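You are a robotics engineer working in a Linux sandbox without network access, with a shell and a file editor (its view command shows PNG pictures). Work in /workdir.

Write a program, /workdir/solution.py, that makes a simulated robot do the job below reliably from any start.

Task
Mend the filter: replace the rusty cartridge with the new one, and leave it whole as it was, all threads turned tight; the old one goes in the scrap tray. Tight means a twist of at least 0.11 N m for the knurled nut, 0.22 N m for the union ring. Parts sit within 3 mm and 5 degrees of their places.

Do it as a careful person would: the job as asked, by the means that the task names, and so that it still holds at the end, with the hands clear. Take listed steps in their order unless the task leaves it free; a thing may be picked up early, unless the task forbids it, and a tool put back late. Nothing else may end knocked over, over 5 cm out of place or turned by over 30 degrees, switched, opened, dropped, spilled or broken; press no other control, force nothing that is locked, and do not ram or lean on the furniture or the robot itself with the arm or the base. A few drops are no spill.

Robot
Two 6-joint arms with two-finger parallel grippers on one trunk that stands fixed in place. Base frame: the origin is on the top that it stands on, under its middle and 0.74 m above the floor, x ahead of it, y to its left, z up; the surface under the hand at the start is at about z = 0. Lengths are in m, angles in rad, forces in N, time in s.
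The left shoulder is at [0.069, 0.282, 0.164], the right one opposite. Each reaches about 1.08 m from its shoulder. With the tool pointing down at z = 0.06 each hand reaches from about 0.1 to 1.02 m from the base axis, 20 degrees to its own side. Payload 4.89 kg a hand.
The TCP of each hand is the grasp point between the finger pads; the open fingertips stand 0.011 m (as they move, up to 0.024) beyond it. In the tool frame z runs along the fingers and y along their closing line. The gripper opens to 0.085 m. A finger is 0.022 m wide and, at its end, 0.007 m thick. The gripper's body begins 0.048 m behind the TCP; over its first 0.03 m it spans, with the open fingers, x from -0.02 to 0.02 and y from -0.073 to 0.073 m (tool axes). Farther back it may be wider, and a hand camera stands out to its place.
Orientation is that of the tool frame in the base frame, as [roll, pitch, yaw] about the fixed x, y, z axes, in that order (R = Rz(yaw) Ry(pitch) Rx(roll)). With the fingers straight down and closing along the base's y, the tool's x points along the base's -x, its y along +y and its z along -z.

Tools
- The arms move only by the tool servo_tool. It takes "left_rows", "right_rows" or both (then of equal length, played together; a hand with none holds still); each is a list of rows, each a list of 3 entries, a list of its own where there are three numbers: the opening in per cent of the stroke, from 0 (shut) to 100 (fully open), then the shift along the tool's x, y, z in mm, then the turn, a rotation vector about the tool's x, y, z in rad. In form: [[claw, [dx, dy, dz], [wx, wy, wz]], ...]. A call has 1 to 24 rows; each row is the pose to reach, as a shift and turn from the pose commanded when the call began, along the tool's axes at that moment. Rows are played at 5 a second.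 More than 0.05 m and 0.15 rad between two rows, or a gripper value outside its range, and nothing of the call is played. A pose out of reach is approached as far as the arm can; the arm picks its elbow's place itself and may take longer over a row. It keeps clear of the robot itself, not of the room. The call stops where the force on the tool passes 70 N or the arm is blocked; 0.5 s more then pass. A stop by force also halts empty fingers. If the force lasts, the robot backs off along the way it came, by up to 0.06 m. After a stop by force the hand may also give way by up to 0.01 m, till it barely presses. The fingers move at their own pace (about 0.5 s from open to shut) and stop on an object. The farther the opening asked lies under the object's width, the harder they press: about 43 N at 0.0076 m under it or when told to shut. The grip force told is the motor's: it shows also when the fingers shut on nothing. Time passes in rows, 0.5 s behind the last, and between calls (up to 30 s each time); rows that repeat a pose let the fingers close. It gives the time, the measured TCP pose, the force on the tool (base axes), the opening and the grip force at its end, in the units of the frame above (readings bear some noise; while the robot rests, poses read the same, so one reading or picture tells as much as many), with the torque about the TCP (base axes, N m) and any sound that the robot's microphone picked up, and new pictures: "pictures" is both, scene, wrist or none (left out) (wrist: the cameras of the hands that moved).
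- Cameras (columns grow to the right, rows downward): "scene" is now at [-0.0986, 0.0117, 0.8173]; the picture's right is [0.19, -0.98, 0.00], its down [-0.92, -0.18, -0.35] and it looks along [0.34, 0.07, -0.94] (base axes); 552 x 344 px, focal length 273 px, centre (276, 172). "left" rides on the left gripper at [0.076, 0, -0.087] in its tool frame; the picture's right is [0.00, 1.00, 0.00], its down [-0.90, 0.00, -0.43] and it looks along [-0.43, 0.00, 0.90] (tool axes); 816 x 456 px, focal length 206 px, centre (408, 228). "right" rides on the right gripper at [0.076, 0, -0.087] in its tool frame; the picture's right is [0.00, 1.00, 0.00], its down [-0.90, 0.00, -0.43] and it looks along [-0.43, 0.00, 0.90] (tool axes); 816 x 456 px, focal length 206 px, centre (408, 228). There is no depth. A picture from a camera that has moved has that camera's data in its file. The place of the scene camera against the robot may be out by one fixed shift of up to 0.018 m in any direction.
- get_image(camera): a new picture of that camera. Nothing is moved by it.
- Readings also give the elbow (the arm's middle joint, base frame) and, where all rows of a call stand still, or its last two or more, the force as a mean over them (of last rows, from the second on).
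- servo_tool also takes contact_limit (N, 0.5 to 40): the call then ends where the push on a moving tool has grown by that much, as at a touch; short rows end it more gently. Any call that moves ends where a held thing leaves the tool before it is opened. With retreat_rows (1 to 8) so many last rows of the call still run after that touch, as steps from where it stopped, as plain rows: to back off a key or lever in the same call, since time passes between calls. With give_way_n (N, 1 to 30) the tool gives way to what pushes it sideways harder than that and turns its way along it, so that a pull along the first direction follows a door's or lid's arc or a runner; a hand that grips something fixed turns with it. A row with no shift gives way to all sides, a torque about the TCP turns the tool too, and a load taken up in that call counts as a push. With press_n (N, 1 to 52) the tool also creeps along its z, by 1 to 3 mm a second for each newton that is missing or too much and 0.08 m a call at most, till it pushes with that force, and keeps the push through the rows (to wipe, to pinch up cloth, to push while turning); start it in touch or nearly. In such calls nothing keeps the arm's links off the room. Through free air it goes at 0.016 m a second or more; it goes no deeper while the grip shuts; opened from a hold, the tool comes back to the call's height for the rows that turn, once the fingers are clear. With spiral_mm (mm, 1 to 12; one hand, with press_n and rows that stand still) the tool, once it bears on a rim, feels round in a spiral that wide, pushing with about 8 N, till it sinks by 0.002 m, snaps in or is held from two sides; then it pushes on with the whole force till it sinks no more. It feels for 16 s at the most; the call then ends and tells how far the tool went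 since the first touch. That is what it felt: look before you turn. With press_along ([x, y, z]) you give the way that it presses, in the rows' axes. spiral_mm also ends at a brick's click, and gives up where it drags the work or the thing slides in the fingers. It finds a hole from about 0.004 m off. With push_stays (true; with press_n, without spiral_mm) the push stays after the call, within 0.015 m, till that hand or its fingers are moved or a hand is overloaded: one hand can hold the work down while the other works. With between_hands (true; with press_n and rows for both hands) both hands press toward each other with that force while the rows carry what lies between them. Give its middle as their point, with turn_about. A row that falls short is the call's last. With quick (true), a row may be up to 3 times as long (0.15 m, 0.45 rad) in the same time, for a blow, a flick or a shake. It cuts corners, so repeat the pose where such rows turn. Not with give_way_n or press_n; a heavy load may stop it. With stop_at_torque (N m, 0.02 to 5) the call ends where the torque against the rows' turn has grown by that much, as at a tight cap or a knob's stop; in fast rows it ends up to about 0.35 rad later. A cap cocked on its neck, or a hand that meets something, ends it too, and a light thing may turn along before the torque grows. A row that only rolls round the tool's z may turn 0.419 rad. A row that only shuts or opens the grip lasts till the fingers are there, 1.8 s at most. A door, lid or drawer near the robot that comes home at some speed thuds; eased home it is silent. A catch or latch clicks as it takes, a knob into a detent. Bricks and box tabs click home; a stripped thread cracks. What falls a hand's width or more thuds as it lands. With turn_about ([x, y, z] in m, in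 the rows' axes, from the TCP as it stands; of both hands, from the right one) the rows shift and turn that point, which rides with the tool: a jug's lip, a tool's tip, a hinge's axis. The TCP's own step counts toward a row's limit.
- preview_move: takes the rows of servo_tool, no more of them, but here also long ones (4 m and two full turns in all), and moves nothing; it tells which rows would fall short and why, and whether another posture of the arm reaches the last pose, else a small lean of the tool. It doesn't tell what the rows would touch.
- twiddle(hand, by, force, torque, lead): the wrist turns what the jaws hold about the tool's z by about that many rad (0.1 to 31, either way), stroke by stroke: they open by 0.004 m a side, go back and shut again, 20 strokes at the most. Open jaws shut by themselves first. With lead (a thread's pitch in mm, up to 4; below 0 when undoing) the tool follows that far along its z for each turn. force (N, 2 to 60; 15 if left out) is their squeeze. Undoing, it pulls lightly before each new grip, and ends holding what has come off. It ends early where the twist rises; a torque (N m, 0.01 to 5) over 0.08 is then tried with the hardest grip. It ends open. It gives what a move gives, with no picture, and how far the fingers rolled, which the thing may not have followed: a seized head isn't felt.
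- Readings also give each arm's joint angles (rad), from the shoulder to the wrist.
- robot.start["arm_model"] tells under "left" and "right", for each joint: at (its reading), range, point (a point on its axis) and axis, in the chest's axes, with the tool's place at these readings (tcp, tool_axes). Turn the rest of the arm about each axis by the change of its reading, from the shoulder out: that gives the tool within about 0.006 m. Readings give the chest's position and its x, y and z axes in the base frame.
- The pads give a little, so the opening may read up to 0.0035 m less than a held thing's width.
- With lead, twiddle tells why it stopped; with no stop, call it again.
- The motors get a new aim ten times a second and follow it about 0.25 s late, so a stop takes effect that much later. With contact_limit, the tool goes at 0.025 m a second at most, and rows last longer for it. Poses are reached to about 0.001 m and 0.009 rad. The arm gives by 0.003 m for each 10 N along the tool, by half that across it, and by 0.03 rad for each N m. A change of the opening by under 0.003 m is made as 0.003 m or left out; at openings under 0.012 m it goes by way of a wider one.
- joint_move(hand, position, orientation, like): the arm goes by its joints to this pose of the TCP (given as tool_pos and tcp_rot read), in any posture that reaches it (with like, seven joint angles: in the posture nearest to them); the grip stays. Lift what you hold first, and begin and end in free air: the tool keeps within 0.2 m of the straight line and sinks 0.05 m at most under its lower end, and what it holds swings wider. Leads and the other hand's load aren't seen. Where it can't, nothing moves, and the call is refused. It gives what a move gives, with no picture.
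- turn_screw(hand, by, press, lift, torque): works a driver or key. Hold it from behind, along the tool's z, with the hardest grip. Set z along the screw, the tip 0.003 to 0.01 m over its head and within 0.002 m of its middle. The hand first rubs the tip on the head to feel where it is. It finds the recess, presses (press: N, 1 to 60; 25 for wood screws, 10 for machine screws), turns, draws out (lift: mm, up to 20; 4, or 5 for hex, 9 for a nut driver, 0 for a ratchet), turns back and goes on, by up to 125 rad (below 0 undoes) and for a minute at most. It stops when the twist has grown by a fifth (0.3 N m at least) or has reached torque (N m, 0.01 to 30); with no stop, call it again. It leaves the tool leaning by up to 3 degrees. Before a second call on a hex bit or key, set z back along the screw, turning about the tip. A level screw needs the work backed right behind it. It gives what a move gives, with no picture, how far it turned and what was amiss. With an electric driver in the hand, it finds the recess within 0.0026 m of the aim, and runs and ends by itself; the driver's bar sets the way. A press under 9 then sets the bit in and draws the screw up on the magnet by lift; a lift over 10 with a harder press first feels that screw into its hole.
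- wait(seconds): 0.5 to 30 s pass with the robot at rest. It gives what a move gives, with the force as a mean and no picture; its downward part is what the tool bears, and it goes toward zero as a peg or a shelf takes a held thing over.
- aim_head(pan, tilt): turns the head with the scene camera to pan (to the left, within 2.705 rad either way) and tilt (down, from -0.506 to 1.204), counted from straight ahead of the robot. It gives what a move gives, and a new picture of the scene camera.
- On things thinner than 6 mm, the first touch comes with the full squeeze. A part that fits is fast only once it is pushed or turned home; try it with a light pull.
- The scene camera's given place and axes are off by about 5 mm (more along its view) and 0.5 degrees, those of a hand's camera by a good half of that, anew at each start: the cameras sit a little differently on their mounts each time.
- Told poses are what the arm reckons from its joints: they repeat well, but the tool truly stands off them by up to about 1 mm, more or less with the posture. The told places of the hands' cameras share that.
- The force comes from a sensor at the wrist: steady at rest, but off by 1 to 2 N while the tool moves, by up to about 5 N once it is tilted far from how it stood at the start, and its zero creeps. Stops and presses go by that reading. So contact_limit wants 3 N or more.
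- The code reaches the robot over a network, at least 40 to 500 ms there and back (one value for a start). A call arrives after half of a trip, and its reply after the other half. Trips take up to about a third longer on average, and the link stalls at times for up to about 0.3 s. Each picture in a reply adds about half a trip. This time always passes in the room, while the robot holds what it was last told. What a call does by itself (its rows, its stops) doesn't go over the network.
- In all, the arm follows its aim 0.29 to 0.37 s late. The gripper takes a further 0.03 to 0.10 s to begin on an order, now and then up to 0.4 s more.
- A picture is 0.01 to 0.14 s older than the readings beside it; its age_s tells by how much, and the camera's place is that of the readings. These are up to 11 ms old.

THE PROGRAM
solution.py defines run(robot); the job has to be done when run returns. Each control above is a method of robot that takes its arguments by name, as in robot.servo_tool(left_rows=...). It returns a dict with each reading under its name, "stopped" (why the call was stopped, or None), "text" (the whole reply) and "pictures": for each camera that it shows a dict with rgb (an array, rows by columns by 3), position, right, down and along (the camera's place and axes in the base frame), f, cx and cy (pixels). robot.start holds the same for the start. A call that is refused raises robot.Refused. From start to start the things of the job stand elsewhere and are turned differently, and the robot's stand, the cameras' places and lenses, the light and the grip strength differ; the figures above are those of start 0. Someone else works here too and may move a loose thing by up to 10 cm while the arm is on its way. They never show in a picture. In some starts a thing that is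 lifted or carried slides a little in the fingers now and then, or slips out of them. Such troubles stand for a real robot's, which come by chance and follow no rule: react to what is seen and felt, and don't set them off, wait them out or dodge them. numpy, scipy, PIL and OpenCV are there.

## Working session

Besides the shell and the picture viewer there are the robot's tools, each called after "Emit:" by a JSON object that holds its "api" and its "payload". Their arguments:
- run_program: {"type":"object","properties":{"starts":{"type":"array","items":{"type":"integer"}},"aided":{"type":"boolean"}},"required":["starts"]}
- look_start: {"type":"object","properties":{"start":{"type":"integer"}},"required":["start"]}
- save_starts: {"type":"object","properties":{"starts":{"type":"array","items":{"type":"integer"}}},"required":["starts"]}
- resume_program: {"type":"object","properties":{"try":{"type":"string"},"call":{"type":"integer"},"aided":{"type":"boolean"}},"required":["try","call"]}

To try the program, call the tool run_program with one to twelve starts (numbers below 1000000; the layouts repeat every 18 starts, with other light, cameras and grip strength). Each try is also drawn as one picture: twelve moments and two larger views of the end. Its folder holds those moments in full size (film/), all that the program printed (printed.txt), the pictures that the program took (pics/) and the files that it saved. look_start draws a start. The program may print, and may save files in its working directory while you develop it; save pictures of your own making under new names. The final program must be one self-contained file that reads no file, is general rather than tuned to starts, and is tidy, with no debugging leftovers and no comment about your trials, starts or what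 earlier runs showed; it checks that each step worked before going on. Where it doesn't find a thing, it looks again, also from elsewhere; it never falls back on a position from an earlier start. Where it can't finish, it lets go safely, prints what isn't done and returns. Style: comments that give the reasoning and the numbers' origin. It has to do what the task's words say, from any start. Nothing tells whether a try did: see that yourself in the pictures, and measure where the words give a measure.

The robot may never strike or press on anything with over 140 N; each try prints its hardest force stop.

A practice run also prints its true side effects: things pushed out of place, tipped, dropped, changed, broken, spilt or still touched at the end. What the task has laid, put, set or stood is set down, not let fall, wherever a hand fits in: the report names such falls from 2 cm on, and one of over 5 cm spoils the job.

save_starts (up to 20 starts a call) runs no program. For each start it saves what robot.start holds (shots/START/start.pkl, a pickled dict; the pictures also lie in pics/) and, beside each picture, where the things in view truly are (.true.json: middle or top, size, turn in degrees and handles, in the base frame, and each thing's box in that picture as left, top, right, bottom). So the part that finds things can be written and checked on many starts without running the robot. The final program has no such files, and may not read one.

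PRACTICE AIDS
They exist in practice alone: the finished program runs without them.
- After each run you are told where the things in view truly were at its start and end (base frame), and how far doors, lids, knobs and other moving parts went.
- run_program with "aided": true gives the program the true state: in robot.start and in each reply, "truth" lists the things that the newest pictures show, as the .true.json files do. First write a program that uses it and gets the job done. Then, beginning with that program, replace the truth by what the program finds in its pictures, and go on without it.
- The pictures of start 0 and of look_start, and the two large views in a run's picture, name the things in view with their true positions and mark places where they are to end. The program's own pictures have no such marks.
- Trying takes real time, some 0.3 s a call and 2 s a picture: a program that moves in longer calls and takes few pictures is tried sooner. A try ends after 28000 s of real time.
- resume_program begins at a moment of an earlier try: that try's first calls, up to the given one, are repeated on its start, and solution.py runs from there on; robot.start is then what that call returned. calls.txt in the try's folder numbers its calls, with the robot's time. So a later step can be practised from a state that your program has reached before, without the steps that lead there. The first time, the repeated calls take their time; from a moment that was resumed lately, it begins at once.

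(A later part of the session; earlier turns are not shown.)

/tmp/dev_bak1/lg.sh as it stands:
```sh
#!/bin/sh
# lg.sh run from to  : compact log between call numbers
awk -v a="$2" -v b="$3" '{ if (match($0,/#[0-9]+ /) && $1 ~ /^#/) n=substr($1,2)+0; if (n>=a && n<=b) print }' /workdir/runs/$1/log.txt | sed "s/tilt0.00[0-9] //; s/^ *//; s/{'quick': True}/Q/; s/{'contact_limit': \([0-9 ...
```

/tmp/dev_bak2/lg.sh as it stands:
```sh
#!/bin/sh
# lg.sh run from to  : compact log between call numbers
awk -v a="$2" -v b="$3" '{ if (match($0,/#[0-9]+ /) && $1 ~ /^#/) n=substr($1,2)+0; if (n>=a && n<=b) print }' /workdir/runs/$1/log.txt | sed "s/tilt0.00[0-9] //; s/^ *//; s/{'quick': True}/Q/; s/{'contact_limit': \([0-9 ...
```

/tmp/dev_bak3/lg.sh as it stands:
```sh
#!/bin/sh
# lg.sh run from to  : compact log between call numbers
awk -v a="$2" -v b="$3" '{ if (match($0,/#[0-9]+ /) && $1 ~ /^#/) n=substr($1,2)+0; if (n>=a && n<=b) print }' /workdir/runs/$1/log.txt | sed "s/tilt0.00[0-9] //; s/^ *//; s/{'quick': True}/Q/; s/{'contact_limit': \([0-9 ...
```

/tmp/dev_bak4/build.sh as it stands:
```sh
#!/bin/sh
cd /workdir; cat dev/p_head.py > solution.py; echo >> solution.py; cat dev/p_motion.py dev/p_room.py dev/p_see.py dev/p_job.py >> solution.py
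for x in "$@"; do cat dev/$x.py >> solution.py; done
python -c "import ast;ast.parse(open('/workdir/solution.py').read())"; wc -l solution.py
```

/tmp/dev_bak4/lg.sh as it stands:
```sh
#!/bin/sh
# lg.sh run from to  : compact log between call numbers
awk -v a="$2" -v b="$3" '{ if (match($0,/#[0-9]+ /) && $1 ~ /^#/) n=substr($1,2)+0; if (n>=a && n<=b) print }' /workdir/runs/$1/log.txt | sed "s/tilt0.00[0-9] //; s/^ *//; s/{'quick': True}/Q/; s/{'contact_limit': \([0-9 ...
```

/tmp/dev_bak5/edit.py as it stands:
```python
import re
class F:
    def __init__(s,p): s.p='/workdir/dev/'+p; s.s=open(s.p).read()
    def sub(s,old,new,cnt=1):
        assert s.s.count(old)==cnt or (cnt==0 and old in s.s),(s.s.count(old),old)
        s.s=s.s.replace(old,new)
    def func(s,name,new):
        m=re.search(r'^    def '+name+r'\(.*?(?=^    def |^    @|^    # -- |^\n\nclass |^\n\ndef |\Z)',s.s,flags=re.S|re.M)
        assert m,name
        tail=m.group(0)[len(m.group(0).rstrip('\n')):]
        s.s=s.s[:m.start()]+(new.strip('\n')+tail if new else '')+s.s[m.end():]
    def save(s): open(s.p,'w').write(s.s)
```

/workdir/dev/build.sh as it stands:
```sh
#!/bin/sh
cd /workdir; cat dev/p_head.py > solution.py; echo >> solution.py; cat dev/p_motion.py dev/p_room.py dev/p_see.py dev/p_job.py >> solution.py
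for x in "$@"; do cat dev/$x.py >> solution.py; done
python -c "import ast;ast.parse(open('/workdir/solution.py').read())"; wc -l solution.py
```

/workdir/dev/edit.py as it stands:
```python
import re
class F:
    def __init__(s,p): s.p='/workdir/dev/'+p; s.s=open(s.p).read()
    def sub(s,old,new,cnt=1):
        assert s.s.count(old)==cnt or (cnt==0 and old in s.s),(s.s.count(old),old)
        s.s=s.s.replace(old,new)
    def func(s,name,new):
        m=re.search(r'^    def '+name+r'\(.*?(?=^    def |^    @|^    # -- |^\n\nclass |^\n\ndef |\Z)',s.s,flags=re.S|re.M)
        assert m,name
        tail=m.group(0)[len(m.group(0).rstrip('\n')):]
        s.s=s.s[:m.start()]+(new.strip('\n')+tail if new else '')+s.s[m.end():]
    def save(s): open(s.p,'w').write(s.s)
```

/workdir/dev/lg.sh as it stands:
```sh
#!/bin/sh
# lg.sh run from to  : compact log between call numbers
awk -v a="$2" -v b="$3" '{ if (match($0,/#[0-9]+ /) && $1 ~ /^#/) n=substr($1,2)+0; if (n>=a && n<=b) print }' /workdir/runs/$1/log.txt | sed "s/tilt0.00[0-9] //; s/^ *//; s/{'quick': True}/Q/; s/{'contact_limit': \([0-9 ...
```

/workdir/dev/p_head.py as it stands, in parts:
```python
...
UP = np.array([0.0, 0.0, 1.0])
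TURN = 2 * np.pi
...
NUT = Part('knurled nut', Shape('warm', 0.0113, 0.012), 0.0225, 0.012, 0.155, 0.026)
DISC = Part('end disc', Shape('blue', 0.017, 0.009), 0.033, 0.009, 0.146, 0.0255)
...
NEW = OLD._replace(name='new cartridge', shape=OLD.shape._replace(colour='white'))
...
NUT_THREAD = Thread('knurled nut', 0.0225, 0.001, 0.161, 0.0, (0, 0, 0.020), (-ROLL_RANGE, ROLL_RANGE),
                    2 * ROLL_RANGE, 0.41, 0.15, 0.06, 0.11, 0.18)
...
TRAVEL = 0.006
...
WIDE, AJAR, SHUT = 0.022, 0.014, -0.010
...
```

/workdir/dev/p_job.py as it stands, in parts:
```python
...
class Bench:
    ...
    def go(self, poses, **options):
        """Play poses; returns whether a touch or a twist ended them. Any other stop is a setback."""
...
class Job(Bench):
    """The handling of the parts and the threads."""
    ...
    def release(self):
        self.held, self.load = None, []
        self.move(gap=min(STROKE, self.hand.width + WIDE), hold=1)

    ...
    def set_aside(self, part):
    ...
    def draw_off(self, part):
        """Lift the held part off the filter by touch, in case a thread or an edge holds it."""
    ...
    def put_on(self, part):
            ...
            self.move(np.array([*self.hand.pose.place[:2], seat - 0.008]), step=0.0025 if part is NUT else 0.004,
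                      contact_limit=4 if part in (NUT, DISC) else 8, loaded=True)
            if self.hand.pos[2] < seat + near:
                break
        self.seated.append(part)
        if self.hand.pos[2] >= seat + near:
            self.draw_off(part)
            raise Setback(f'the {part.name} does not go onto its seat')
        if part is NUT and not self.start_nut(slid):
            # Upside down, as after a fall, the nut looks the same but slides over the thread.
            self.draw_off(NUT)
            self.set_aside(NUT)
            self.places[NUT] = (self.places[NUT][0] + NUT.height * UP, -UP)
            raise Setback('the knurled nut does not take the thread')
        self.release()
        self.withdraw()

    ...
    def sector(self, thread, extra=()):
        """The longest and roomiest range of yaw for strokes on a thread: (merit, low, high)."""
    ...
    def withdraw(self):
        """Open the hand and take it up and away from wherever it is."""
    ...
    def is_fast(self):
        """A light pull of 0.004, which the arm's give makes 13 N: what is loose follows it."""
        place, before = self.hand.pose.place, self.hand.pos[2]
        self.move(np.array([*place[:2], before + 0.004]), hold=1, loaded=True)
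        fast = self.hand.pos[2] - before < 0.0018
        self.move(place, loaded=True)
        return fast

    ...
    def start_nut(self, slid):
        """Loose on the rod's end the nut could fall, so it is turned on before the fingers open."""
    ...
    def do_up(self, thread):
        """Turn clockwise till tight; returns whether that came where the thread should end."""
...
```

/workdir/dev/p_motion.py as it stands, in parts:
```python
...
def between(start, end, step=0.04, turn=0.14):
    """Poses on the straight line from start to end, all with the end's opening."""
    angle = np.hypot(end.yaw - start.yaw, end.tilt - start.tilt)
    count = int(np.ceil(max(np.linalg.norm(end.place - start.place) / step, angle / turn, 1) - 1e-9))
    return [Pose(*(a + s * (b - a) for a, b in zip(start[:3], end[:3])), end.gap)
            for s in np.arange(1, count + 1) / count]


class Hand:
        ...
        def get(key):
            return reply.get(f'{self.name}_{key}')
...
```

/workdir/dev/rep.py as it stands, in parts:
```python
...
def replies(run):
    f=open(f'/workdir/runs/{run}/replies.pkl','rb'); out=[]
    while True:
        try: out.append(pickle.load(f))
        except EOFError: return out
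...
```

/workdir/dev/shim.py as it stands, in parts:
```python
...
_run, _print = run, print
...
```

```bash
cd /workdir && dev/lg.sh 027_start61 215 236 190 | head -60
```

```text
#215 t483.4 r1  p[230.5 220.5 26.2] yaw0.536 w44.3/0 F[-0.2 0.1 0.0] Tz0.010 
#216 t484.9 r2  p[230.3 220.5 26.0] yaw0.536 w22.7/30 F[-0.2 -0.3 0.2] Tz0.010 
slide(knurled nut)
#217 picture 32
slide -> -0.0022 
#218 t486.8 r1  p[230.4 220.4 55.7] yaw0.538 w22.7/30 F[0.3 0.0 -0.3] Tz0.000 
#219 t491.6 r17 Q p[91.8 149.7 213.7] yaw-2.150 w22.7/30 F[0.5 0.5 -0.4] Tz0.000 
slide(knurled nut)
#220 picture 33
slide -> -0.0003 
#221 t493.5 r1  p[91.4 149.3 202.7] yaw-2.152 w22.7/30 F[-0.1 -0.7 0.1] Tz0.020 
#222 t494.7 r1  p[91.4 149.4 202.6] yaw-2.152 w22.7/30 F[-0.1 -0.5 0.3] Tz0.010 
#223 t497.1 r9 CL4 p[90.8 150.2 187.7] yaw-2.152 w22.7/30 F[-1.4 -1.5 -0.6] Tz0.000 STOP7 changed by as much as was asked; the commanded pose now lies on the row's line, as far along as the 
start_nut(0.0019)
#224 t501.0 r14 ST0.18 p[91.1 149.8 189.1] yaw-1.569 w22.7/30 F[-3.8 1.7 -1.6] Tz-0.020 
undone 5.09 twist -0.020
is_fast()
#225 t502.5 r2  p[91.9 149.9 196.3] yaw-1.569 w22.7/30 F[-0.3 0.1 -0.1] Tz0.000 
#226 t503.8 r1  p[91.6 150.1 190.6] yaw-1.569 w22.7/31 F[-1.4 0.2 2.8] Tz0.000 
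is_fast -> False 
start_nut -> False 
draw_off(knurled nut)
#227 t506.0 r5 CL12 p[91.9 149.1 215.8] yaw-1.569 w22.7/30 F[-0.2 0.1 -0.2] Tz-0.010 
set_aside(knurled nut)
free_spot(knurled nut) -> [230.0 220.0 0.0] 
#228 t509.6 r12 Q p[230.9 220.7 74.7] yaw0.538 w22.7/30 F[0.1 -0.1 0.4] Tz0.020 
#229 picture 34
lower([230.0 220.0 0.0])
#230 t513.9 r14 CL4 p[230.2 219.6 26.3] yaw0.538 w22.7/30 F[0.4 0.1 1.6] Tz0.000 STOP14 changed by as much as was asked; the commanded pose now lies on the row's line, as far along as the to
leave_standing(knurled nut, [230.0 220.0 0.0])
#231 t515.6 r2  p[230.2 219.6 26.3] yaw0.538 w44.6/0 F[0.2 -0.1 0.8] Tz0.000 
#232 picture 35
#233 t517.9 r3  p[230.0 219.4 106.0] yaw0.538 w44.6/0 F[0.1 -0.4 -0.1] Tz-0.010 
locate(knurled nut, view35, near=[230.2 219.6 0.0]) -> 0.9977 
= knurled nut [231.7 219.8 6.0] 1.00  err [1.7 -0.2 0.0] (truth#233 tilt 0)
!! Setback the knurled nut does not take the thread
>> Setback: the knurled nut does not take the thread.
recover()
#234 t520.0 r5  p[229.4 219.2 250.0] yaw0.538 w44.6/0 F[0.0 0.0 0.0] Tz-0.010 
#235 t521.3 r1  p[230.4 219.7 249.7] yaw0.538 w44.6/0 F[-0.2 0.0 0.1] Tz-0.020 
take_stock()
#236 t523.2 r4 Q p[90.9 149.9 240.0] yaw1.569 w59.8/0 F[0.2 -0.2 0.7] Tz0.010 
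```

```bash
cd /workdir && cat dev/rep.py | head -30; cat > /tmp/a.py <<'EOF'
import pickle,sys,numpy as np
def load(run):
    out=[];f=open(f'/workdir/runs/{run}/replies.pkl','rb')
    while True:
        try: out.append(pickle.load(f))
        except EOFError: return out
for run,ns in (('027_start62',range(195,206)),('027_start61',range(216,228))):
    R=load(run)
    for n in ns:
        r=R[n]; t=[x for x in r.get('truth') or [] if x['name']=='knurled nut']
        print(run,n,r.get('right_tool_pos'),t and (t[0]['centre'],t[0]['tilt']))
print(load('027_start62')[201]['text'][:900])
EOF
python /tmp/a.py | head -60
```

```text
import pickle,sys
def replies(run):
    f=open(f'/workdir/runs/{run}/replies.pkl','rb'); out=[]
    while True:
        try: out.append(pickle.load(f))
        except EOFError: return out
if __name__=='__main__':
    R=replies(sys.argv[1])
    for n in sys.argv[2:]: print(R[int(n)]['text'][:900]); print('stopped=',R[int(n)]['stopped'])
027_start62 195 [0.3901, -0.0789, 0.0259] ([0.39, -0.079, 0.006], 1)
027_start62 196 None ([0.39, -0.079, 0.006], 1)
027_start62 197 [0.3901, -0.0791, 0.0562] ([0.39, -0.079, 0.037], 1)
027_start62 198 [0.1889, 0.1509, 0.2128] ([0.189, 0.151, 0.193], 1)
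027_start62 199 None ([0.189, 0.151, 0.193], 1)
027_start62 200 [0.1901, 0.1507, 0.2032] ([0.19, 0.151, 0.183], 1)
027_start62 201 [0.1902, 0.1505, 0.1886] ([0.19, 0.15, 0.169], 0)
027_start62 202 [0.19, 0.1507, 0.1886] ([0.19, 0.15, 0.169], 0)
027_start62 203 [0.1899, 0.1506, 0.1936] ([0.19, 0.15, 0.174], 0)
027_start62 204 [0.1902, 0.1506, 0.1884] ([0.19, 0.15, 0.169], 0)
027_start62 205 [0.1894, 0.1513, 0.2146] ([0.189, 0.151, 0.195], 0)
027_start61 216 [0.2303, 0.2205, 0.026] ([0.23, 0.221, 0.006], 0)
027_start61 217 None ([0.23, 0.221, 0.006], 0)
027_start61 218 [0.2304, 0.2204, 0.0557] ([0.23, 0.221, 0.036], 0)
027_start61 219 [0.0918, 0.1497, 0.2137] ([0.091, 0.15, 0.194], 0)
027_start61 220 None ([0.091, 0.15, 0.193], 0)
027_start61 221 [0.0914, 0.1493, 0.2027] ([0.091, 0.149, 0.183], 0)
027_start61 222 [0.0914, 0.1494, 0.2026] ([0.091, 0.15, 0.183], 0)
027_start61 223 [0.0908, 0.1502, 0.1877] ([0.09, 0.15, 0.168], 0)
027_start61 224 [0.0911, 0.1498, 0.1891] ([0.091, 0.15, 0.169], 1)
027_start61 225 [0.0919, 0.1499, 0.1963] ([0.091, 0.15, 0.176], 0)
027_start61 226 [0.0916, 0.1501, 0.1906] ([0.091, 0.15, 0.171], 0)
027_start61 227 [0.0919, 0.1491, 0.2158] ([0.091, 0.149, 0.196], 0)
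time: 415.0
left_tool_pos: [-0.2216, 0.3426, 0.6995]
left_tcp_rot: [3.141, -0.004, 0.74]
left_contact_force: [0.4, -0.6, 0.3]
left_ft_torque: [0.09, 0.08, 0.01]
left_grip_width: 0.0853
left_grip_force: 0.1
left_joint angles: [2.398, -0.023, 0.0, 0.473, 0.445, 1.571, -0.003]
left_elbow: [0.0621, 0.4321, 0.589]
right_tool_pos: [0.1902, 0.1505, 0.1886]
right_tcp_rot: [-3.14, 0.0, 0.828]
right_contact_force: [-0.2, -1.9, -0.2]
right_ft_torque: [0.02, 0.01, 0.0]
right_grip_width: 0.0224
right_grip_force: 26.3
right_joint angles: [1.115, 0.25, 0.0, 1.7, 1.951, 1.569, -2.854]
right_elbow: [0.0999, -0.3222, 0.5759]
right joints allow a turn about the tool's z of: [5.76, -0.175]
chest position: [0.0001, -0.0, 0.164]
chest axes: [[1.0, 0.0, 0.0], [0.0, 1.0, 0.0], [0.0, 0.0, 1.0]]
head pan, tilt: [-0.161, 1.077]
stopped in row 8 (right hand): the force on the tool changed by as much as was asked; t
```

```bash
cd /workdir && for r in runs/027_start* runs/021_start*; do echo "== $r"; grep -B3 -A5 "start_nut(" $r/log.txt | grep "start_nut(\|CL4\|contact_limit\|stop_at\|^ *#" | sed "s/^ *//; s/{'contact_limit': \([0-9]*\), *}/CL\1/; s/tilt0.00[0-9] //; s/stopped in row \([0-9]*\).*/STOP\1/; s/yaw[-0-9.]* //; s/Tz[-0-9.]*//; s/{[^}]*}//; s/ t[0-9.]* / /; s/w[0-9.]*\/[0-9]* //" | cut -c1-70 | tail -n +2 | tr '\n' '|' | cut -c1-900; echo; done | head -60
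```

```text
== runs/027_start57
#209 r9  p[190.1 150.0 188.0] F[0.5 0.2 1.3]  STOP8|start_nut(0.0002)|#210 r14  p[190.3 150.2 186.8] F[-3.1 0.0 4.8]  |#211 r2  p[190.3 150.2 186.8] F[-1.7 3.6 -8.5]  |#212 r1  p[190.3 150.2 186.8] F[-2.9 0.6 2.8]  |

== runs/027_start58
#235 r1  p[190.7 100.0 202.5] F[1.8 -0.4 -1.4]  |#236 r9  p[190.7 100.8 187.8] F[1.5 0.0 -0.1]  STOP8|start_nut(0.0015)|#237 r14  p[190.6 100.9 186.9] F[-1.4 1.8 -0.3]  |#238 r2  p[190.6 100.9 186.9] F[1.2 1.4 -12.5]  |#239 r1  p[190.6 100.9 186.9] F[-2.6 0.4 -3.7]  |

== runs/027_start59
#203 r9  p[189.9 50.3 187.4] F[0.3 0.2 0.7]  STOP8|start_nut(0.0000)|#204 r14  p[189.6 50.3 186.5] F[1.6 2.7 2.8]  |#205 r2  p[189.6 50.2 186.6] F[5.3 8.9 -10.4]  |#206 r1  p[189.6 50.3 186.5] F[1.8 3.1 2.7]  |

== runs/027_start60
#256 r1  p[190.7 150.2 203.8] F[-0.2 -0.4 -0.8]  |#257 r9  p[190.7 150.8 189.6] F[-0.7 -0.3 0.1]  STOP8|start_nut(0.0029)|#258 r14  p[190.2 150.9 188.6] F[-2.5 -2.2 2.5]  |#259 r2  p[190.3 150.9 188.6] F[-2.9 0.7 -9.3]  |#260 r1  p[190.3 150.9 188.6] F[-3.6 -1.5 -0.1]  |

== runs/027_start61
#222 r1  p[91.4 149.4 202.6] F[-0.1 -0.5 0.3]  |#223 r9  p[90.8 150.2 187.7] F[-1.4 -1.5 -0.6]  STOP7|start_nut(0.0019)|#224 r14  p[91.1 149.8 189.1] F[-3.8 1.7 -1.6]  |#225 r2  p[91.9 149.9 196.3] F[-0.3 0.1 -0.1]  |#226 r1  p[91.6 150.1 190.6] F[-1.4 0.2 2.8]  |#339 r1  p[91.8 149.9 201.0] F[0.2 0.3 0.5]  |#340 r1  p[91.0 149.8 201.7] F[0.6 -0.1 0.0]  |#341 r9  p[91.0 149.8 181.4] F[0.0 0.6 1.8]  STOP9|start_nut(0.0007)|#342 r14  p[91.0 150.0 185.5] F[-3.3 1.7 0.0]  |#343 r2  p[91.0 150.2 189.2] F[-1.5 2.2 -1.6]  |#344 r1  p[91.0 150.2 186.4] F[-1.9 2.0 1.1]  |#449 r1  p[90.5 149.8 201.3] F[0.3 0.3 0.4]  |#450 r1  p[91.9 149.3 201.2] F[0.0 0.2 0.3]  |#451 r9  p[90.8 149.8 187.4] F[0.0 0.3 -0.6]  STOP7|start_nut(0.0004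)|#452 r14  p[90.8 150.0 188.6] F[-4.2 -1.6 0.3]  |#453 r2  p[91.7 150.0 195.4] F[0.0 0.1 -0.4]  |#454 r1  p[91.2 150.2 190.3] F[-2.0 -1.5 6.0]  |#560 r9  p[90.8 150.1 190

== runs/027_start62
#201 r9  p[190.2 150.5 188.6] F[-0.2 -1.9 -0.2]  STOP8|start_nut(0.0020)|#202 r14  p[190.0 150.7 188.6] F[-0.3 -0.7 -1.2]  |#203 r2  p[189.9 150.6 193.6] F[-0.1 0.1 -1.0]  |#204 r1  p[190.2 150.6 188.4] F[0.2 -0.5 -0.9]  |#269 r1  p[190.0 150.6 203.1] F[0.3 0.1 -0.9]  |#270 r9  p[190.1 151.0 189.8] F[0.3 -0.6 -1.3]  STOP8|start_nut(0.0018)|#271 r14  p[190.4 150.6 187.1] F[0.3 -0.2 -1.2]  |#272 r2  p[190.4 150.8 191.4] F[-0.2 0.4 -1.4]  |#273 r1  p[190.3 150.7 187.0] F[-0.1 -0.1 -1.0]  |#339 r1  p[190.2 150.9 202.6] F[0.5 0.3 -1.2]  |#340 r9  p[190.5 150.5 186.4] F[0.4 -0.3 -0.1]  STOP9|start_nut(0.0009)|#341 r14  p[190.3 150.7 185.6] F[0.8 -0.5 -3.9]  |#342 r2  p[190.3 150.6 185.6] F[1.0 0.6 -13.2]  |#343 r1  p[190.3 150.6 185.6] F[0.1 -0.9 -5.7]  |

== runs/027_start63
#325 r9  p[189.8 149.9 187.3] F[0.6 -0.2 1.0]  STOP8|start_nut(0.0000)|#326 r14  p[189.9 149.5 186.5] F[-2.1 3.0 2.3]  |#327 r2  p[190.0 149.5 186.6] F[-0.3 5.6 -9.0]  |#328 r1  p[190.0 149.5 186.5] F[-1.5 3.1 2.9]  |

== runs/027_start64
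#217 r1  p[190.7 149.0 200.5] F[-0.5 0.4 -0.4]  |#218 r9  p[190.3 149.9 187.0] F[-0.5 0.2 0.3]  STOP8|start_nut(0.0000)|#219 r14  p[190.5 150.2 186.1] F[-0.9 -0.2 3.0]  |#220 r2  p[190.5 150.2 186.1] F[0.5 1.2 -11.3]  |#221 r1  p[190.5 150.2 186.1] F[-1.0 -1.4 1.6]  |

== runs/027_start65
#219 r1  p[189.3 50.1 201.6] F[0.0 0.0 0.6]  |#220 r9  p[189.5 50.2 189.5] F[-0.2 0.4 0.5]  STOP7|start_nut(0.0012)|#221 r14  p[189.4 49.6 187.2] F[3.7 -1.8 0.6]  |#222 r2  p[189.4 49.7 187.2] F[5.7 1.1 -11.7]  |#223 r1  p[189.4 49.7 187.2] F[4.2 -2.4 1.7]  |

== runs/027_start66
#211 r1  p[188.8 150.2 201.6] F[-0.3 0.1 0.6]  |#212 r9  p[190.1 149.8 187.6] F[0.3 0.1 2.0]  STOP8|start_nut(0.0000)|#213 r14  p[190.0 149.7 186.5] F[2.0 -0.4 4.1]  |#214 r2  p[190.0 149.7 186.5] F[3.7 2.4 -7.6]  |#215 r1  p[190.0 149.7 186.5] F[2.3 -0.5 4.4]  |

== runs/027_start67
#197 r9  p[190.1 100.3 187.3] tilt0.011 F[-0.2 -0.6 0.7]  STOP8|start_nut(0.0000)|#198 r14  p[190.1 100.3 186.3] F[3.7 -0.4 2.8]  |#199 r2  p[190.1 100.3 186.3] F[5.0 2.5 -9.1]  |#200 r1  p[190.1 100.3 186.3] F[3.8 -0.4 2.6]  |

== runs/027_start70
#197 r9  p[139.9 149.9 187.6] F[0.0 0.0 0.2]  STOP8|start_nut(0.0000)|#198 r14  p[139.9 149.7 186.6] F[-3.4 2.0 2.3]  |#199 r2  p[140.0 149.7 186.6] F[-2.6 5.2 -9.3]  |#200 r1  p[140.0 149.7 186.6] F[-3.4 2.0 2.2]  |

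== runs/021_start45
#234 r1  p[190.4 150.7 202.2] F[-0.5 1.2 0.3]  |#235 r9  p[190.3 150.8 186.5] F[-0.2 0.4 1.3]  STOP8|start_nut(0.0012)|#236 r14  p[190.1 150.6 185.8] F[0.5 0.6 -2.8]  |#237 r2  p[190.1 150.6 185.8] F[-0.2 1.7 -11.6]  |#238 r1  p[190.1 150.6 185.8] F[-0.7 0.0 -3.8]  |

== runs/021_start46
#221 r2  p[189.3 149.3 187.4] tilt0.012 F[-2.5 -1.3 5.7]  STOP2|#222 r4  p[189.3 149.3 187.4] tilt0.011 F[0.0 0.3 0.9]  STOP3|start_nut(0.0000)|#223 r15  p[190.1 149.3 186.2] F[-1.7 -2.6 3.5]  |#224 r2  p[190.1 149.3 186.2] F[-1.0 -2.1 -9.1]  |#225 r1  p[190.1 149.3 186.2] F[-2.2 -4.9 2.6]  |

== runs/021_start47

== runs/021_start48
#230 r2  p[189.4 149.8 186.3] tilt0.010 F[-1.1 -1.3 5.6]  STOP2|#231 r3  p[189.4 149.8 186.3] tilt0.010 F[-0.1 -0.1 0.6]  STOP3|start_nut(0.0013)|#232 r15  p[189.7 149.8 185.6] tilt0.016 F[-0.6 -4.5 -1.7]  |#233 r2  p[189.7 149.8 185.7] tilt0.015 F[0.4 -3.3 -9.1]  |#234 r1  p[189.7 149.8 185.7] tilt0.016 F[-0.7 -5.1 -2.6]  |

== runs/021_start49
#215 r1  p[189.7 98.8 200.9] F[-0.2 0.4 -0.6]  |#216 r9  p[190.3 99.4 189.6] F[-0.1 0.2 -0.1]  STOP7|start_nut(0.0000)|#217 r14  p[190.1 99.2 187.0] F[-4.3 1.2 2.4]  |#218 r2  p[190.1 99.2 187.0] F[-2.1 5.1 -11.8]  |#219 r1  p[190.1 99.2 187.0] F[-3.8 1.3 2.3]  |

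== runs/021_start50
#202 r1  p[188.0 150.3 201.4] F[-0.8 -0.1 0.2]  |#203 r9  p[189.2 150.0 187.4] F[-0.6 -0.2 1.5]  STOP8|start_nut(0.0000)|#204 r14  p[189.1 149.8 186.4] F[2.7 0.7 2.6]  |#205 r2  p[189.1 149.8 186.4] F[5.8 4.3 -9.4]  |#206 r1  p[189.1 149.8 186.4] F[4.9 1.6 2.5]  |

== runs/021_start51
#212 r2  p[189.9 149.9 186.4] tilt0.010 F[-1.4 -0.2 5.6]  STOP2|#213 r3  p[189.9 149.9 186.4] tilt0.010 F[-0.9 0.6 0.6]  STOP2|start_nut(0.0000)|#214 r14  p[190.3 149.8 185.7] tilt0.011 F[-1.6 0.2 0.3]  |#215 r2  p[190.3 149.8 185.7] tilt0.011 F[-0.5 1.8 -11.6]  |#216 r1  p[190.2 149.8 185.7] tilt0.011 F[-1.2 -0.5 -1.1]  |

== runs/021_start52
#211 r2  p[139.7 149.5 186.6] F[-0.3 -0.1 5.1]  STOP2|#212 r4  p[139.7 149.5 186.6] F[0.6 0.1 0.4]  STOP3|start_nut(0.0000)|#213 r14  p[140.0 149.6 185.8] F[-0.9 0.4 2.0]  |#214 r2  p[139.9 149.7 185.8] F[0.1 1.7 -12.6]  |#215 r1  p[139.9 149.7 185.8] F[-0.3 -0.8 -2.2]  |

== runs/021_start53
```

```bash
cd /workdir && dev/lg.sh 027_start65 219 275 110 | grep -v "^locate\|picture\|^on_f\|^score" | head -90
```

```text
#219 t419.3 r1  p[189.3 50.1 201.6] yaw-2.409 w22.7/43 F[0.0 0.0 0.6] Tz0.020 
#220 t421.4 r9 CL4 p[189.5 50.2 189.5] yaw-2.407 w22.7/42 F[-0.2 0.4 0.5] Tz0.000 STOP7 changed by as much as 
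start_nut(0.0012)
#221 t425.0 r14 ST0.18 p[189.4 49.6 187.2] yaw-1.819 w22.7/42 F[3.7 -1.8 0.6] Tz0.020 
undone 5.09 twist 0.022
is_fast()
#222 t426.1 r2  p[189.4 49.7 187.2] yaw-1.823 w22.7/43 F[5.7 1.1 -11.7] Tz0.030 
#223 t427.1 r1  p[189.4 49.7 187.2] yaw-1.823 w22.7/42 F[4.2 -2.4 1.7] Tz0.000 
is_fast -> True 
start_nut -> True 
#224 t428.5 r2  p[188.4 50.0 187.1] yaw-1.823 w44.9/0 F[0.7 -0.1 0.7] Tz0.010 
#225 t429.9 r3  p[188.7 49.8 250.1] yaw-1.823 w44.9/0 F[-0.2 0.2 0.1] Tz-0.010 
#226 t430.8 r1  p[188.7 50.0 250.2] yaw-1.823 w44.9/0 F[-0.1 0.3 -0.1] Tz-0.010 
check_on_filter(knurled nut)
#227 t434.0 r12 Q p[189.6 50.2 240.4] yaw1.571 w59.5/0 F[-0.2 0.6 0.6] Tz0.030 
do_up(knurled nut)
approach(knurled nut, 3.8755)
#229 t436.6 r8 Q p[189.8 50.2 215.6] yaw-2.408 w44.9/0 F[0.0 0.0 0.5] Tz0.020 
#230 t437.5 r1  p[189.8 50.2 216.1] yaw-2.409 w44.9/0 F[0.0 0.2 0.6] Tz0.010 
#231 t439.5 r2 CL8 p[189.0 50.3 186.0] yaw-2.409 w44.9/0 F[0.0 -0.1 1.0] Tz0.030 
#232 t440.9 r2  p[189.5 49.7 186.2] yaw-2.409 w22.7/40 F[0.1 -0.5 0.9] Tz0.020 
#233 t444.5 r14 ST0.252 p[189.4 49.8 185.2] yaw-1.823 w22.7/40 F[0.5 0.7 0.8] Tz0.030 
undone 4.19 twist 0.030
#234 t448.5 r15  p[189.2 49.9 185.5] yaw-2.405 w36.8/0 F[0.0 0.1 0.8] Tz0.000 
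#235 t449.8 r2  p[189.4 49.8 185.5] yaw-2.405 w22.7/39 F[0.6 -0.7 1.0] Tz0.000 
#236 t453.4 r14 ST0.252 p[189.6 49.7 184.5] yaw-1.824 w22.7/40 F[0.3 -0.2 0.9] Tz0.020 
undone 3.28 twist 0.020
#237 t457.3 r15  p[189.5 49.8 184.0] yaw-2.409 w36.8/0 F[0.1 0.3 0.7] Tz0.000 
#238 t459.1 r2  p[189.7 49.7 184.1] yaw-2.409 w22.7/40 F[1.4 -0.4 1.3] Tz0.010 
#239 t462.8 r14 ST0.252 p[189.3 49.6 183.4] yaw-1.829 w22.7/40 F[3.4 -1.3 0.5] Tz0.030 
undone 2.37 twist 0.032
#240 t466.7 r15  p[189.1 50.0 183.7] yaw-2.409 w36.4/0 F[0.1 0.3 0.6] Tz-0.010 
#241 t468.1 r2  p[189.5 49.8 183.9] yaw-2.409 w22.4/40 F[2.5 -0.8 0.7] Tz-0.010 
#242 t471.8 r14 ST0.252 p[189.3 49.9 183.0] yaw-1.823 w22.4/39 F[0.9 -0.2 0.9] Tz0.030 
undone 1.46 twist 0.030
#243 t475.8 r15  p[189.2 49.9 182.2] yaw-2.404 w36.4/0 F[-0.4 0.7 0.3] Tz0.010 
#244 t477.0 r2  p[189.5 49.7 182.3] yaw-2.413 w22.4/40 F[1.5 -4.4 1.2] Tz0.020 
#245 t480.8 r14 ST0.252 p[189.5 50.0 181.7] yaw-1.826 w22.4/40 F[0.4 -0.3 0.6] Tz0.020 
undone 0.56 twist 0.020
#246 t484.8 r15  p[189.6 50.5 182.1] yaw-2.413 w36.4/0 F[0.2 0.1 0.1] Tz0.000 
#247 t486.0 r2  p[189.9 50.3 182.2] yaw-2.411 w22.4/41 F[3.1 -1.4 2.7] Tz0.010 
#248 t489.6 r14 ST0.144 p[189.6 48.9 181.5] yaw1.782 w22.4/40 F[1.4 -5.3 3.9] Tz0.010 
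undone 0.22 twist 0.010
#249 t492.4 r7  p[189.1 50.2 180.9] yaw-2.407 w36.4/0 F[-0.2 0.7 0.0] Tz-0.010 
#250 t493.9 r2  p[189.8 49.9 181.0] yaw-2.406 w22.4/40 F[2.5 -1.5 0.8] Tz-0.020 
#251 t497.5 r14 ST0.144 p[189.6 49.4 180.7] yaw1.777 w22.4/40 F[2.3 -3.7 1.3] Tz0.020 
undone -0.11 twist 0.020
#252 t500.3 r7  p[188.8 50.6 181.3] yaw-2.411 w36.4/0 F[0.2 0.1 0.3] Tz0.000 
#253 t501.4 r2  p[189.6 49.8 181.4] yaw-2.409 w22.4/41 F[-0.7 -2.1 0.9] Tz0.000 
#254 t505.0 r14 ST0.144 p[189.5 49.5 181.0] yaw1.780 w22.4/40 F[0.2 0.5 1.0] Tz0.020 
undone -0.45 twist 0.020
#255 t507.4 r7  p[189.6 49.6 180.7] yaw-2.409 w36.4/0 F[-0.1 0.2 0.2] Tz0.010 
#256 t508.8 r2  p[189.5 49.6 180.8] yaw-2.409 w22.4/40 F[-0.2 0.4 0.7] Tz0.020 
#257 t511.4 r14 ST0.144 p[189.5 49.7 180.6] yaw2.624 w22.4/40 F[-0.5 0.4 1.0] Tz-0.150 STOP10 the torque grew 
undone -0.65 twist -0.150
#258 t513.4 r5  p[189.5 49.7 181.2] yaw-2.390 w36.4/0 F[-0.1 0.8 0.1] Tz0.010 
torque_up(knurled nut)
#259 t514.6 r2  p[189.5 49.7 181.2] yaw-2.409 w36.4/0 F[-0.1 0.7 0.3] Tz0.010 
#260 t516.4 r2  p[189.3 49.4 181.4] yaw-2.409 w22.7/42 F[2.5 -2.3 0.8] Tz-0.020 
#261 t517.3 r1  p[189.6 49.7 181.4] yaw-2.466 w22.7/41 F[2.7 -3.0 1.3] Tz0.120 
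undone -0.65 twist 0.120
#262 t518.3 r1  p[189.5 49.5 181.3] yaw-2.526 w22.4/40 F[2.7 -2.0 0.2] Tz0.130 
undone -0.66 twist 0.131
#263 t519.3 r1  p[189.7 49.8 181.3] yaw-2.578 w22.4/40 F[2.7 -3.9 1.2] Tz0.160 
undone -0.67 twist 0.159
#264 t520.2 r1  p[189.7 49.7 181.3] yaw-2.641 w22.4/40 F[2.7 -1.1 0.4] Tz0.190 
undone -0.68 twist 0.191
#265 t521.2 r1  p[189.5 49.6 181.2] yaw-2.702 w22.0/41 F[3.0 -1.7 0.6] Tz0.240 
undone -0.69 twist 0.241
#266 t522.8 r3  p[188.8 50.9 180.9] yaw-2.711 w36.4/0 F[0.5 0.1 0.2] Tz0.000 
torque_up -> True 
zero after -0.000
do_up -> True 
#267 t524.1 r3  p[188.6 49.0 249.7] yaw-2.711 w36.4/0 F[-0.1 -0.2 -0.1] Tz-0.020 
#268 t525.1 r1  p[189.1 50.1 249.6] yaw-2.711 w36.4/0 F[0.1 0.0 0.0] Tz-0.020 
>> Done: fit the knurled nut.
install(bowl)
put_on(bowl)
fetch(bowl)
#269 t527.5 r7 Q p[251.2 -103.1 154.9] yaw1.606 w66.4/0 F[-0.4 0.6 1.0] Tz-0.010 
= bowl [249.6 -100.9 9.0] 0.96  err [-1.4 0.1 0.0] (truth#270 tilt 0)
#271 t530.8 r4 CL5 p[249.9 -100.9 94.4] yaw1.606 w66.4/0 F[0.2 0.1 0.0] Tz0.020 
= bowl [249.8 -100.7 9.0] 0.97  err [-1.2 0.3 0.0] (truth#272 tilt 0)
#273 t532.0 r1  p[250.3 -100.1 94.1] yaw1.606 w66.4/0 F[0.1 0.2 0.0] Tz0.010 
#274 t533.1 r2  p[249.9 -100.8 94.4] yaw1.613 w43.6/37 F[0.3 0.7 0.5] Tz0.010 
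slide(bowl)
slide -> -0.0095 
```

```bash
cd /workdir && dev/lg.sh 027_start63 104 150 130 | grep -v "^locate\|picture\|^on_f\|^score" | head -90
```

```text
#104 t221.6 r5  p[190.3 139.5 77.3] yaw1.601 tilt0.867 w58.5/23 F[1.9 -0.4 1.4] Tz-0.020 
undone 2.96 twist -0.002
#105 t224.1 r6  p[184.2 141.3 77.2] yaw0.965 tilt0.871 w72.8/0 F[0.0 0.3 -1.0] Tz-0.040 
#106 t225.8 r2  p[184.0 141.5 77.4] yaw0.964 tilt0.873 w58.5/23 F[-1.3 1.4 0.4] Tz0.000 
#107 t227.9 r5  p[190.3 139.4 77.6] yaw1.605 tilt0.875 w58.5/23 F[-1.9 0.8 4.3] Tz0.040 
undone 3.06 twist 0.022
is_fast()
#108 t229.3 r2  p[190.3 139.4 77.7] yaw1.604 tilt0.869 w58.5/23 F[1.0 -2.8 -14.4] Tz0.070 
#109 t230.6 r1  p[190.3 139.4 77.7] yaw1.604 tilt0.871 w58.5/23 F[-0.1 -3.4 0.5] Tz0.010 
is_fast -> True 
#110 t233.1 r6  p[185.8 141.3 77.2] yaw0.965 tilt0.869 w72.8/0 F[-0.4 0.0 -0.7] Tz-0.050 
#111 t234.6 r2  p[184.6 141.7 77.5] yaw0.964 tilt0.869 w58.5/23 F[0.0 1.2 0.8] Tz-0.020 
#112 t236.7 r5  p[190.0 140.4 77.7] yaw1.605 tilt0.871 w58.5/23 F[1.3 0.6 4.4] Tz0.000 
undone 3.17 twist 0.011
is_fast()
#113 t238.1 r2  p[190.2 139.7 81.8] yaw1.608 tilt0.869 w58.5/23 F[0.8 -0.3 0.2] Tz0.080 
#114 t239.4 r1  p[190.0 139.9 77.6] yaw1.606 tilt0.871 w58.5/23 F[0.9 0.0 4.3] Tz0.090 
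is_fast -> False 
#115 t241.1 r2  p[190.2 139.7 77.0] yaw1.606 tilt0.871 w85.2/0 F[0.8 -0.5 0.9] Tz0.090 
#116 t242.8 r3  p[191.4 119.8 139.9] yaw1.606 tilt0.871 w85.2/0 F[0.9 -0.5 0.1] Tz0.070 
#117 t244.7 r4  p[191.4 118.7 249.9] yaw1.609 tilt0.869 w85.2/0 F[0.9 -0.5 0.2] Tz0.070 
#118 t247.2 r7  p[191.0 119.3 250.7] yaw1.608 w85.2/0 F[-0.2 0.1 -0.1] Tz0.000 
lift_off(bowl)
#119 t249.2 r1 Q p[190.4 149.0 227.4] yaw1.500 w66.5/0 F[0.0 0.1 0.1] Tz0.020 
#120 t253.0 r4 CL5 p[190.6 149.3 160.1] yaw1.491 w66.5/0 F[0.1 0.4 0.3] Tz0.030 
#121 t254.6 r2  p[190.5 149.3 160.4] yaw1.491 w43.5/22 F[0.0 0.1 1.0] Tz0.020 
draw_off(bowl)
#122 t257.6 r12 CL12 p[189.9 148.9 194.5] yaw1.496 w42.3/25 F[0.1 0.0 -0.2] Tz0.020 STOP6 changed by as much as was asked; the com
#123 t259.4 r9 CL12 p[190.1 149.5 188.5] yaw1.496 w42.3/25 F[0.2 0.8 1.6] Tz0.010 STOP5 changed by as much as was asked; the comma
#124 t261.1 r2  p[190.0 149.3 188.6] yaw1.496 w64.8/0 F[-0.2 0.5 0.5] Tz0.030 
!! Setback the bowl does not come off
>> Setback: the bowl does not come off.
recover()
#125 t262.8 r3  p[190.1 148.9 249.6] yaw1.496 w64.8/0 F[0.3 0.0 -0.3] Tz0.020 
#126 t264.1 r1  p[190.3 150.2 250.2] yaw1.496 w64.8/0 F[0.4 -0.1 -0.1] Tz0.000 
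take_stock()
#127 t266.1 r1 Q p[190.1 149.1 239.9] yaw1.566 w60.0/0 F[0.4 0.7 0.5] Tz0.030 
= new cartridge [256.5 178.9 37.5] 0.97  err [0.5 -1.1 -0.5] (truth#128 tilt 0)
remove(bowl)
undo(union ring)
approach(union ring, 0.9653)
#129 t268.7 r3 Q p[174.0 124.9 254.3] yaw0.967 w84.8/0 F[0.3 0.6 -0.1] Tz0.010 
#130 t271.1 r7  p[173.6 124.5 254.8] yaw0.967 tilt0.869 w84.8/0 F[-0.3 -0.1 -1.0] Tz-0.050 
#131 t277.0 r6 CL8 p[173.4 124.8 134.4] yaw0.968 tilt0.867 w84.8/0 F[-0.3 0.0 -0.3] Tz-0.050 
#132 t280.5 r4 CL8 p[185.3 141.1 77.2] yaw0.967 tilt0.880 w84.8/0 F[-0.7 0.2 0.0] Tz-0.070 
#133 t282.0 r2  p[184.4 141.8 77.2] yaw0.960 tilt0.878 w58.8/23 F[-0.9 0.1 -0.2] Tz0.000 
#134 t284.3 r6  p[191.6 140.0 75.7] yaw1.705 tilt0.868 w58.5/22 F[-4.1 0.6 0.6] Tz-0.400 
undone 3.12 twist -0.436
is_fast()
#135 t285.8 r2  p[191.7 140.0 79.8] yaw1.723 tilt0.871 w58.5/23 F[0.8 0.0 -0.1] Tz0.050 
#136 t287.0 r1  p[191.8 140.2 76.7] yaw1.722 tilt0.871 w58.5/22 F[1.0 -0.6 0.4] Tz0.100 
is_fast -> False 
#137 t288.7 r2  p[191.8 140.1 76.6] yaw1.720 tilt0.871 w85.2/0 F[1.0 -0.5 0.4] Tz0.050 
#138 t290.4 r3  p[195.0 119.6 139.8] yaw1.723 tilt0.874 w85.2/0 F[0.7 -0.6 0.0] Tz0.050 
#139 t292.3 r4  p[195.0 120.0 249.8] yaw1.723 tilt0.874 w85.2/0 F[1.2 -0.1 0.1] Tz0.100 
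#140 t294.8 r7  p[194.9 119.5 250.9] yaw1.721 w85.2/0 F[-0.1 0.4 -0.2] Tz0.020 
lift_off(bowl)
#141 t296.1 r1 Q p[190.0 149.3 227.2] yaw1.494 w66.5/0 F[0.6 0.2 0.1] Tz-0.010 
#142 t299.9 r4 CL5 p[190.5 149.1 159.8] yaw1.496 w66.5/0 F[0.0 0.1 0.7] Tz0.010 
#143 t301.6 r2  p[190.5 149.1 160.2] yaw1.496 w43.2/22 F[-0.1 0.1 1.2] Tz0.010 
draw_off(bowl)
#144 t309.2 r12 CL12 p[190.0 148.4 320.7] yaw1.496 w43.2/21 F[0.0 0.0 -1.0] Tz-0.010 
set_aside(bowl)
free_spot(bowl) -> [270.0 0.0 0.0] 
#145 t312.2 r9 Q p[269.8 -0.4 139.0] yaw1.577 w43.2/21 F[0.0 0.5 -0.3] Tz0.030 
lower([270.0 0.0 0.0])
#147 t316.5 r24 CL4 p[270.1 0.6 94.0] yaw1.583 w43.2/21 F[-0.4 0.4 1.1] Tz0.040 STOP14 changed by as much as was asked; the comman
leave_standing(bowl, [270.0 0.0 0.0])
#148 t318.2 r2  p[270.1 0.6 93.9] yaw1.585 w65.6/0 F[-0.3 0.4 0.3] Tz0.040 
#150 t320.5 r3  p[269.7 0.2 173.8] yaw1.583 w65.6/0 F[0.2 0.0 -0.5] Tz-0.020 
= bowl [269.8 0.6 9.0] 0.97  err [-0.2 -0.4 0.0] (truth#150 tilt 0)
>> Done: take off the bowl.
remove(knurled nut)
centre_on_filter(((blue,0.0000),(warm,0.0165)), 0.1505, (0.2150,0.1950), 0.0040)
```

```bash
cd /workdir/dev && cat > /tmp/e2.py <<'EOF'
import sys
sys.path.insert(0,'/workdir/dev')
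from edit import F
f=F('p_job.py')
f.func('start_nut','''    def start_nut(self):
        """Loose on the rod's end the nut could fall, so it is turned on before the fingers open.
        The thread takes it only while it bears, so it is pushed with twice the force sensor's error."""
        start = self.hand.pose
        end = start._replace(yaw=self.sector(NUT_THREAD)[1])
        self.go(between(start, end, turn=NUT_THREAD.pace), loaded=True, press_n=4, stop_at_torque=NUT_THREAD.firm)
        if not self.is_fast():
            return False
        self.undone[NUT_THREAD.name] += (self.hand.pose.yaw - start.yaw) / TURN
        return True
''')
f.sub('''        if part is NUT and not self.start_nut(slid):
            # Upside down, as after a fall, the nut looks the same but slides over the thread.
            self.draw_off(NUT)
            self.set_aside(NUT)
            self.places[NUT] = (self.places[NUT][0] + NUT.height * UP, -UP)
''','''        if part is NUT and not self.start_nut():
            # Upside down, as after a fall, the nut looks the same but slides over the thread.
            upside_down = self.hand.pos[2] < NUT.seat + NUT.grip + TRAVEL / 2
            self.draw_off(NUT)
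            self.set_aside(NUT)
            if upside_down:
                self.places[NUT] = (self.places[NUT][0] + NUT.height * UP, -UP)
''')
f.save()
EOF
python /tmp/e2.py && cat > restest.py <<'EOF'

def _run(robot):
    job = Job(robot)
    t = {x['name']: x for x in robot.start['truth']}
    job.axis, job.ports = np.array([*t['end disc']['centre'][:2], 0.0]), 0.0
    job.seated = [NEW, DISC, NUT]; job.held = NUT
    job.undone[NUT_THREAD.name] = 6.0
    job.hand.pose = job.hand.pose._replace(gap=NUT.width + SHUT)
    _print('yaw', job.hand.pose.yaw, job.hand.pos)
    ok = job.start_nut()
    _print('start_nut', ok, job.undone, job.hand.pos, job.hand.force)
    job.release(); job.withdraw()
    _print('tight', job.do_up(NUT_THREAD), job.undone)
EOF
cd .. && dev/build.sh shim restest
```

```text
1524 solution.py
```

Emit:
{"api": "resume_program", "payload": {"try": "027_start62", "call": 201, "aided": true}}

```text
start 62: the program ran to its end; ended at 504 s after 36 calls; force stops 0; side effects: none; picture: runs/028_start62/film.png
truly, at the start (base frame, m): new cartridge middle [0.292, 0.163, 0.038], turned 134.0 degrees; end disc middle [0.19, 0.15, 0.15], turned -90.0 degrees; filter bowl middle [0.19, 0.15, 0.122], turned -90.0 degrees; knurled nut middle [0.19, 0.15, 0.161], turned -90.0 degrees; union ring middle [0.19, 0.15, 0.065], turned -90.0 degrees; rusty cartridge middle [0.19, 0.15, 0.109], turned -90.0 degrees; scrap tray top [0.21, -0.18, 0.004], turned -90.0 degrees; leaflet middle [0.48, 0.231, 0.133], turned -88.0 degrees
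truly, at the end (base frame, m): new cartridge middle [0.189, 0.15, 0.108], turned 131.0 degrees; end disc middle [0.19, 0.151, 0.15], turned -90.0 degrees; filter bowl middle [0.29, -0.001, 0.056], turned -87.0 degrees; knurled nut middle [0.19, 0.15, 0.161], turned -4.0 degrees; union ring middle [0.289, -0.002, 0.009], turned -37.0 degrees; rusty cartridge middle [0.212, -0.181, 0.042], turned -75.0 degrees; scrap tray top [0.21, -0.18, 0.004], turned -90.0 degrees; leaflet middle [0.48, 0.231, 0.133], turned -88.0 degrees; scrap tray middle [0.21, -0.18, 0.013], turned -90.0 degrees
yaw 3.968592653589793 [0.1902 0.1504 0.1886]
start_nut True {'knurled nut': np.float64(5.092611579644869), 'union ring': 0.0} [0.1902 0.1503 0.186 ] [-0.1 -1.1  1.8]
tight True {'knurled nut': np.float64(-0.1336712082372411), 'union ring': 0.0}
end #36 t=503
```

Emit:
{"api": "resume_program", "payload": {"try": "027_start61", "call": 223, "aided": true}}

```text
start 61: the program ran to its end; ended at 612 s after 49 calls; force stops 0; side effects: none; picture: runs/029_start61/film.png
truly, at the start (base frame, m): new cartridge middle [0.121, 0.226, 0.038], turned -33.0 degrees; end disc middle [0.09, 0.15, 0.15], turned -90.0 degrees; filter bowl middle [0.09, 0.15, 0.122], turned -90.0 degrees; knurled nut middle [0.09, 0.15, 0.161], turned -90.0 degrees; union ring middle [0.09, 0.15, 0.065], turned -90.0 degrees; rusty cartridge middle [0.09, 0.15, 0.109], turned -90.0 degrees; scrap tray top [0.153, -0.035, 0.004], turned -167.0 degrees; leaflet middle [0.397, 0.116, 0.133], turned -90.0 degrees; scrap tray middle [0.153, -0.035, 0.013], turned -167.0 degrees
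truly, at the end (base frame, m): new cartridge middle [0.09, 0.15, 0.108], turned -163.0 degrees; end disc middle [0.09, 0.15, 0.15], turned -92.0 degrees; filter bowl middle [0.209, 0.119, 0.056], turned -92.0 degrees; knurled nut middle [0.09, 0.15, 0.161], turned -19.0 degrees; union ring middle [0.209, 0.119, 0.009], turned -52.0 degrees; rusty cartridge middle [0.152, -0.035, 0.042], turned -75.0 degrees; scrap tray top [0.153, -0.035, 0.004], turned -167.0 degrees; scrap tray middle [0.153, -0.035, 0.013], turned -167.0 degrees; leaflet middle [0.397, 0.116, 0.133], turned -90.0 degrees
yaw 4.131587875632151 [0.091  0.1506 0.1877]
start_nut True {'knurled nut': np.float64(5.092962021577111), 'union ring': 0.0} [0.0905 0.1503 0.1864] [-3.9  2.   3.3]
tight True {'knurled nut': np.float64(-0.20115328725394102), 'union ring': 0.0}
end #49 t=612
```

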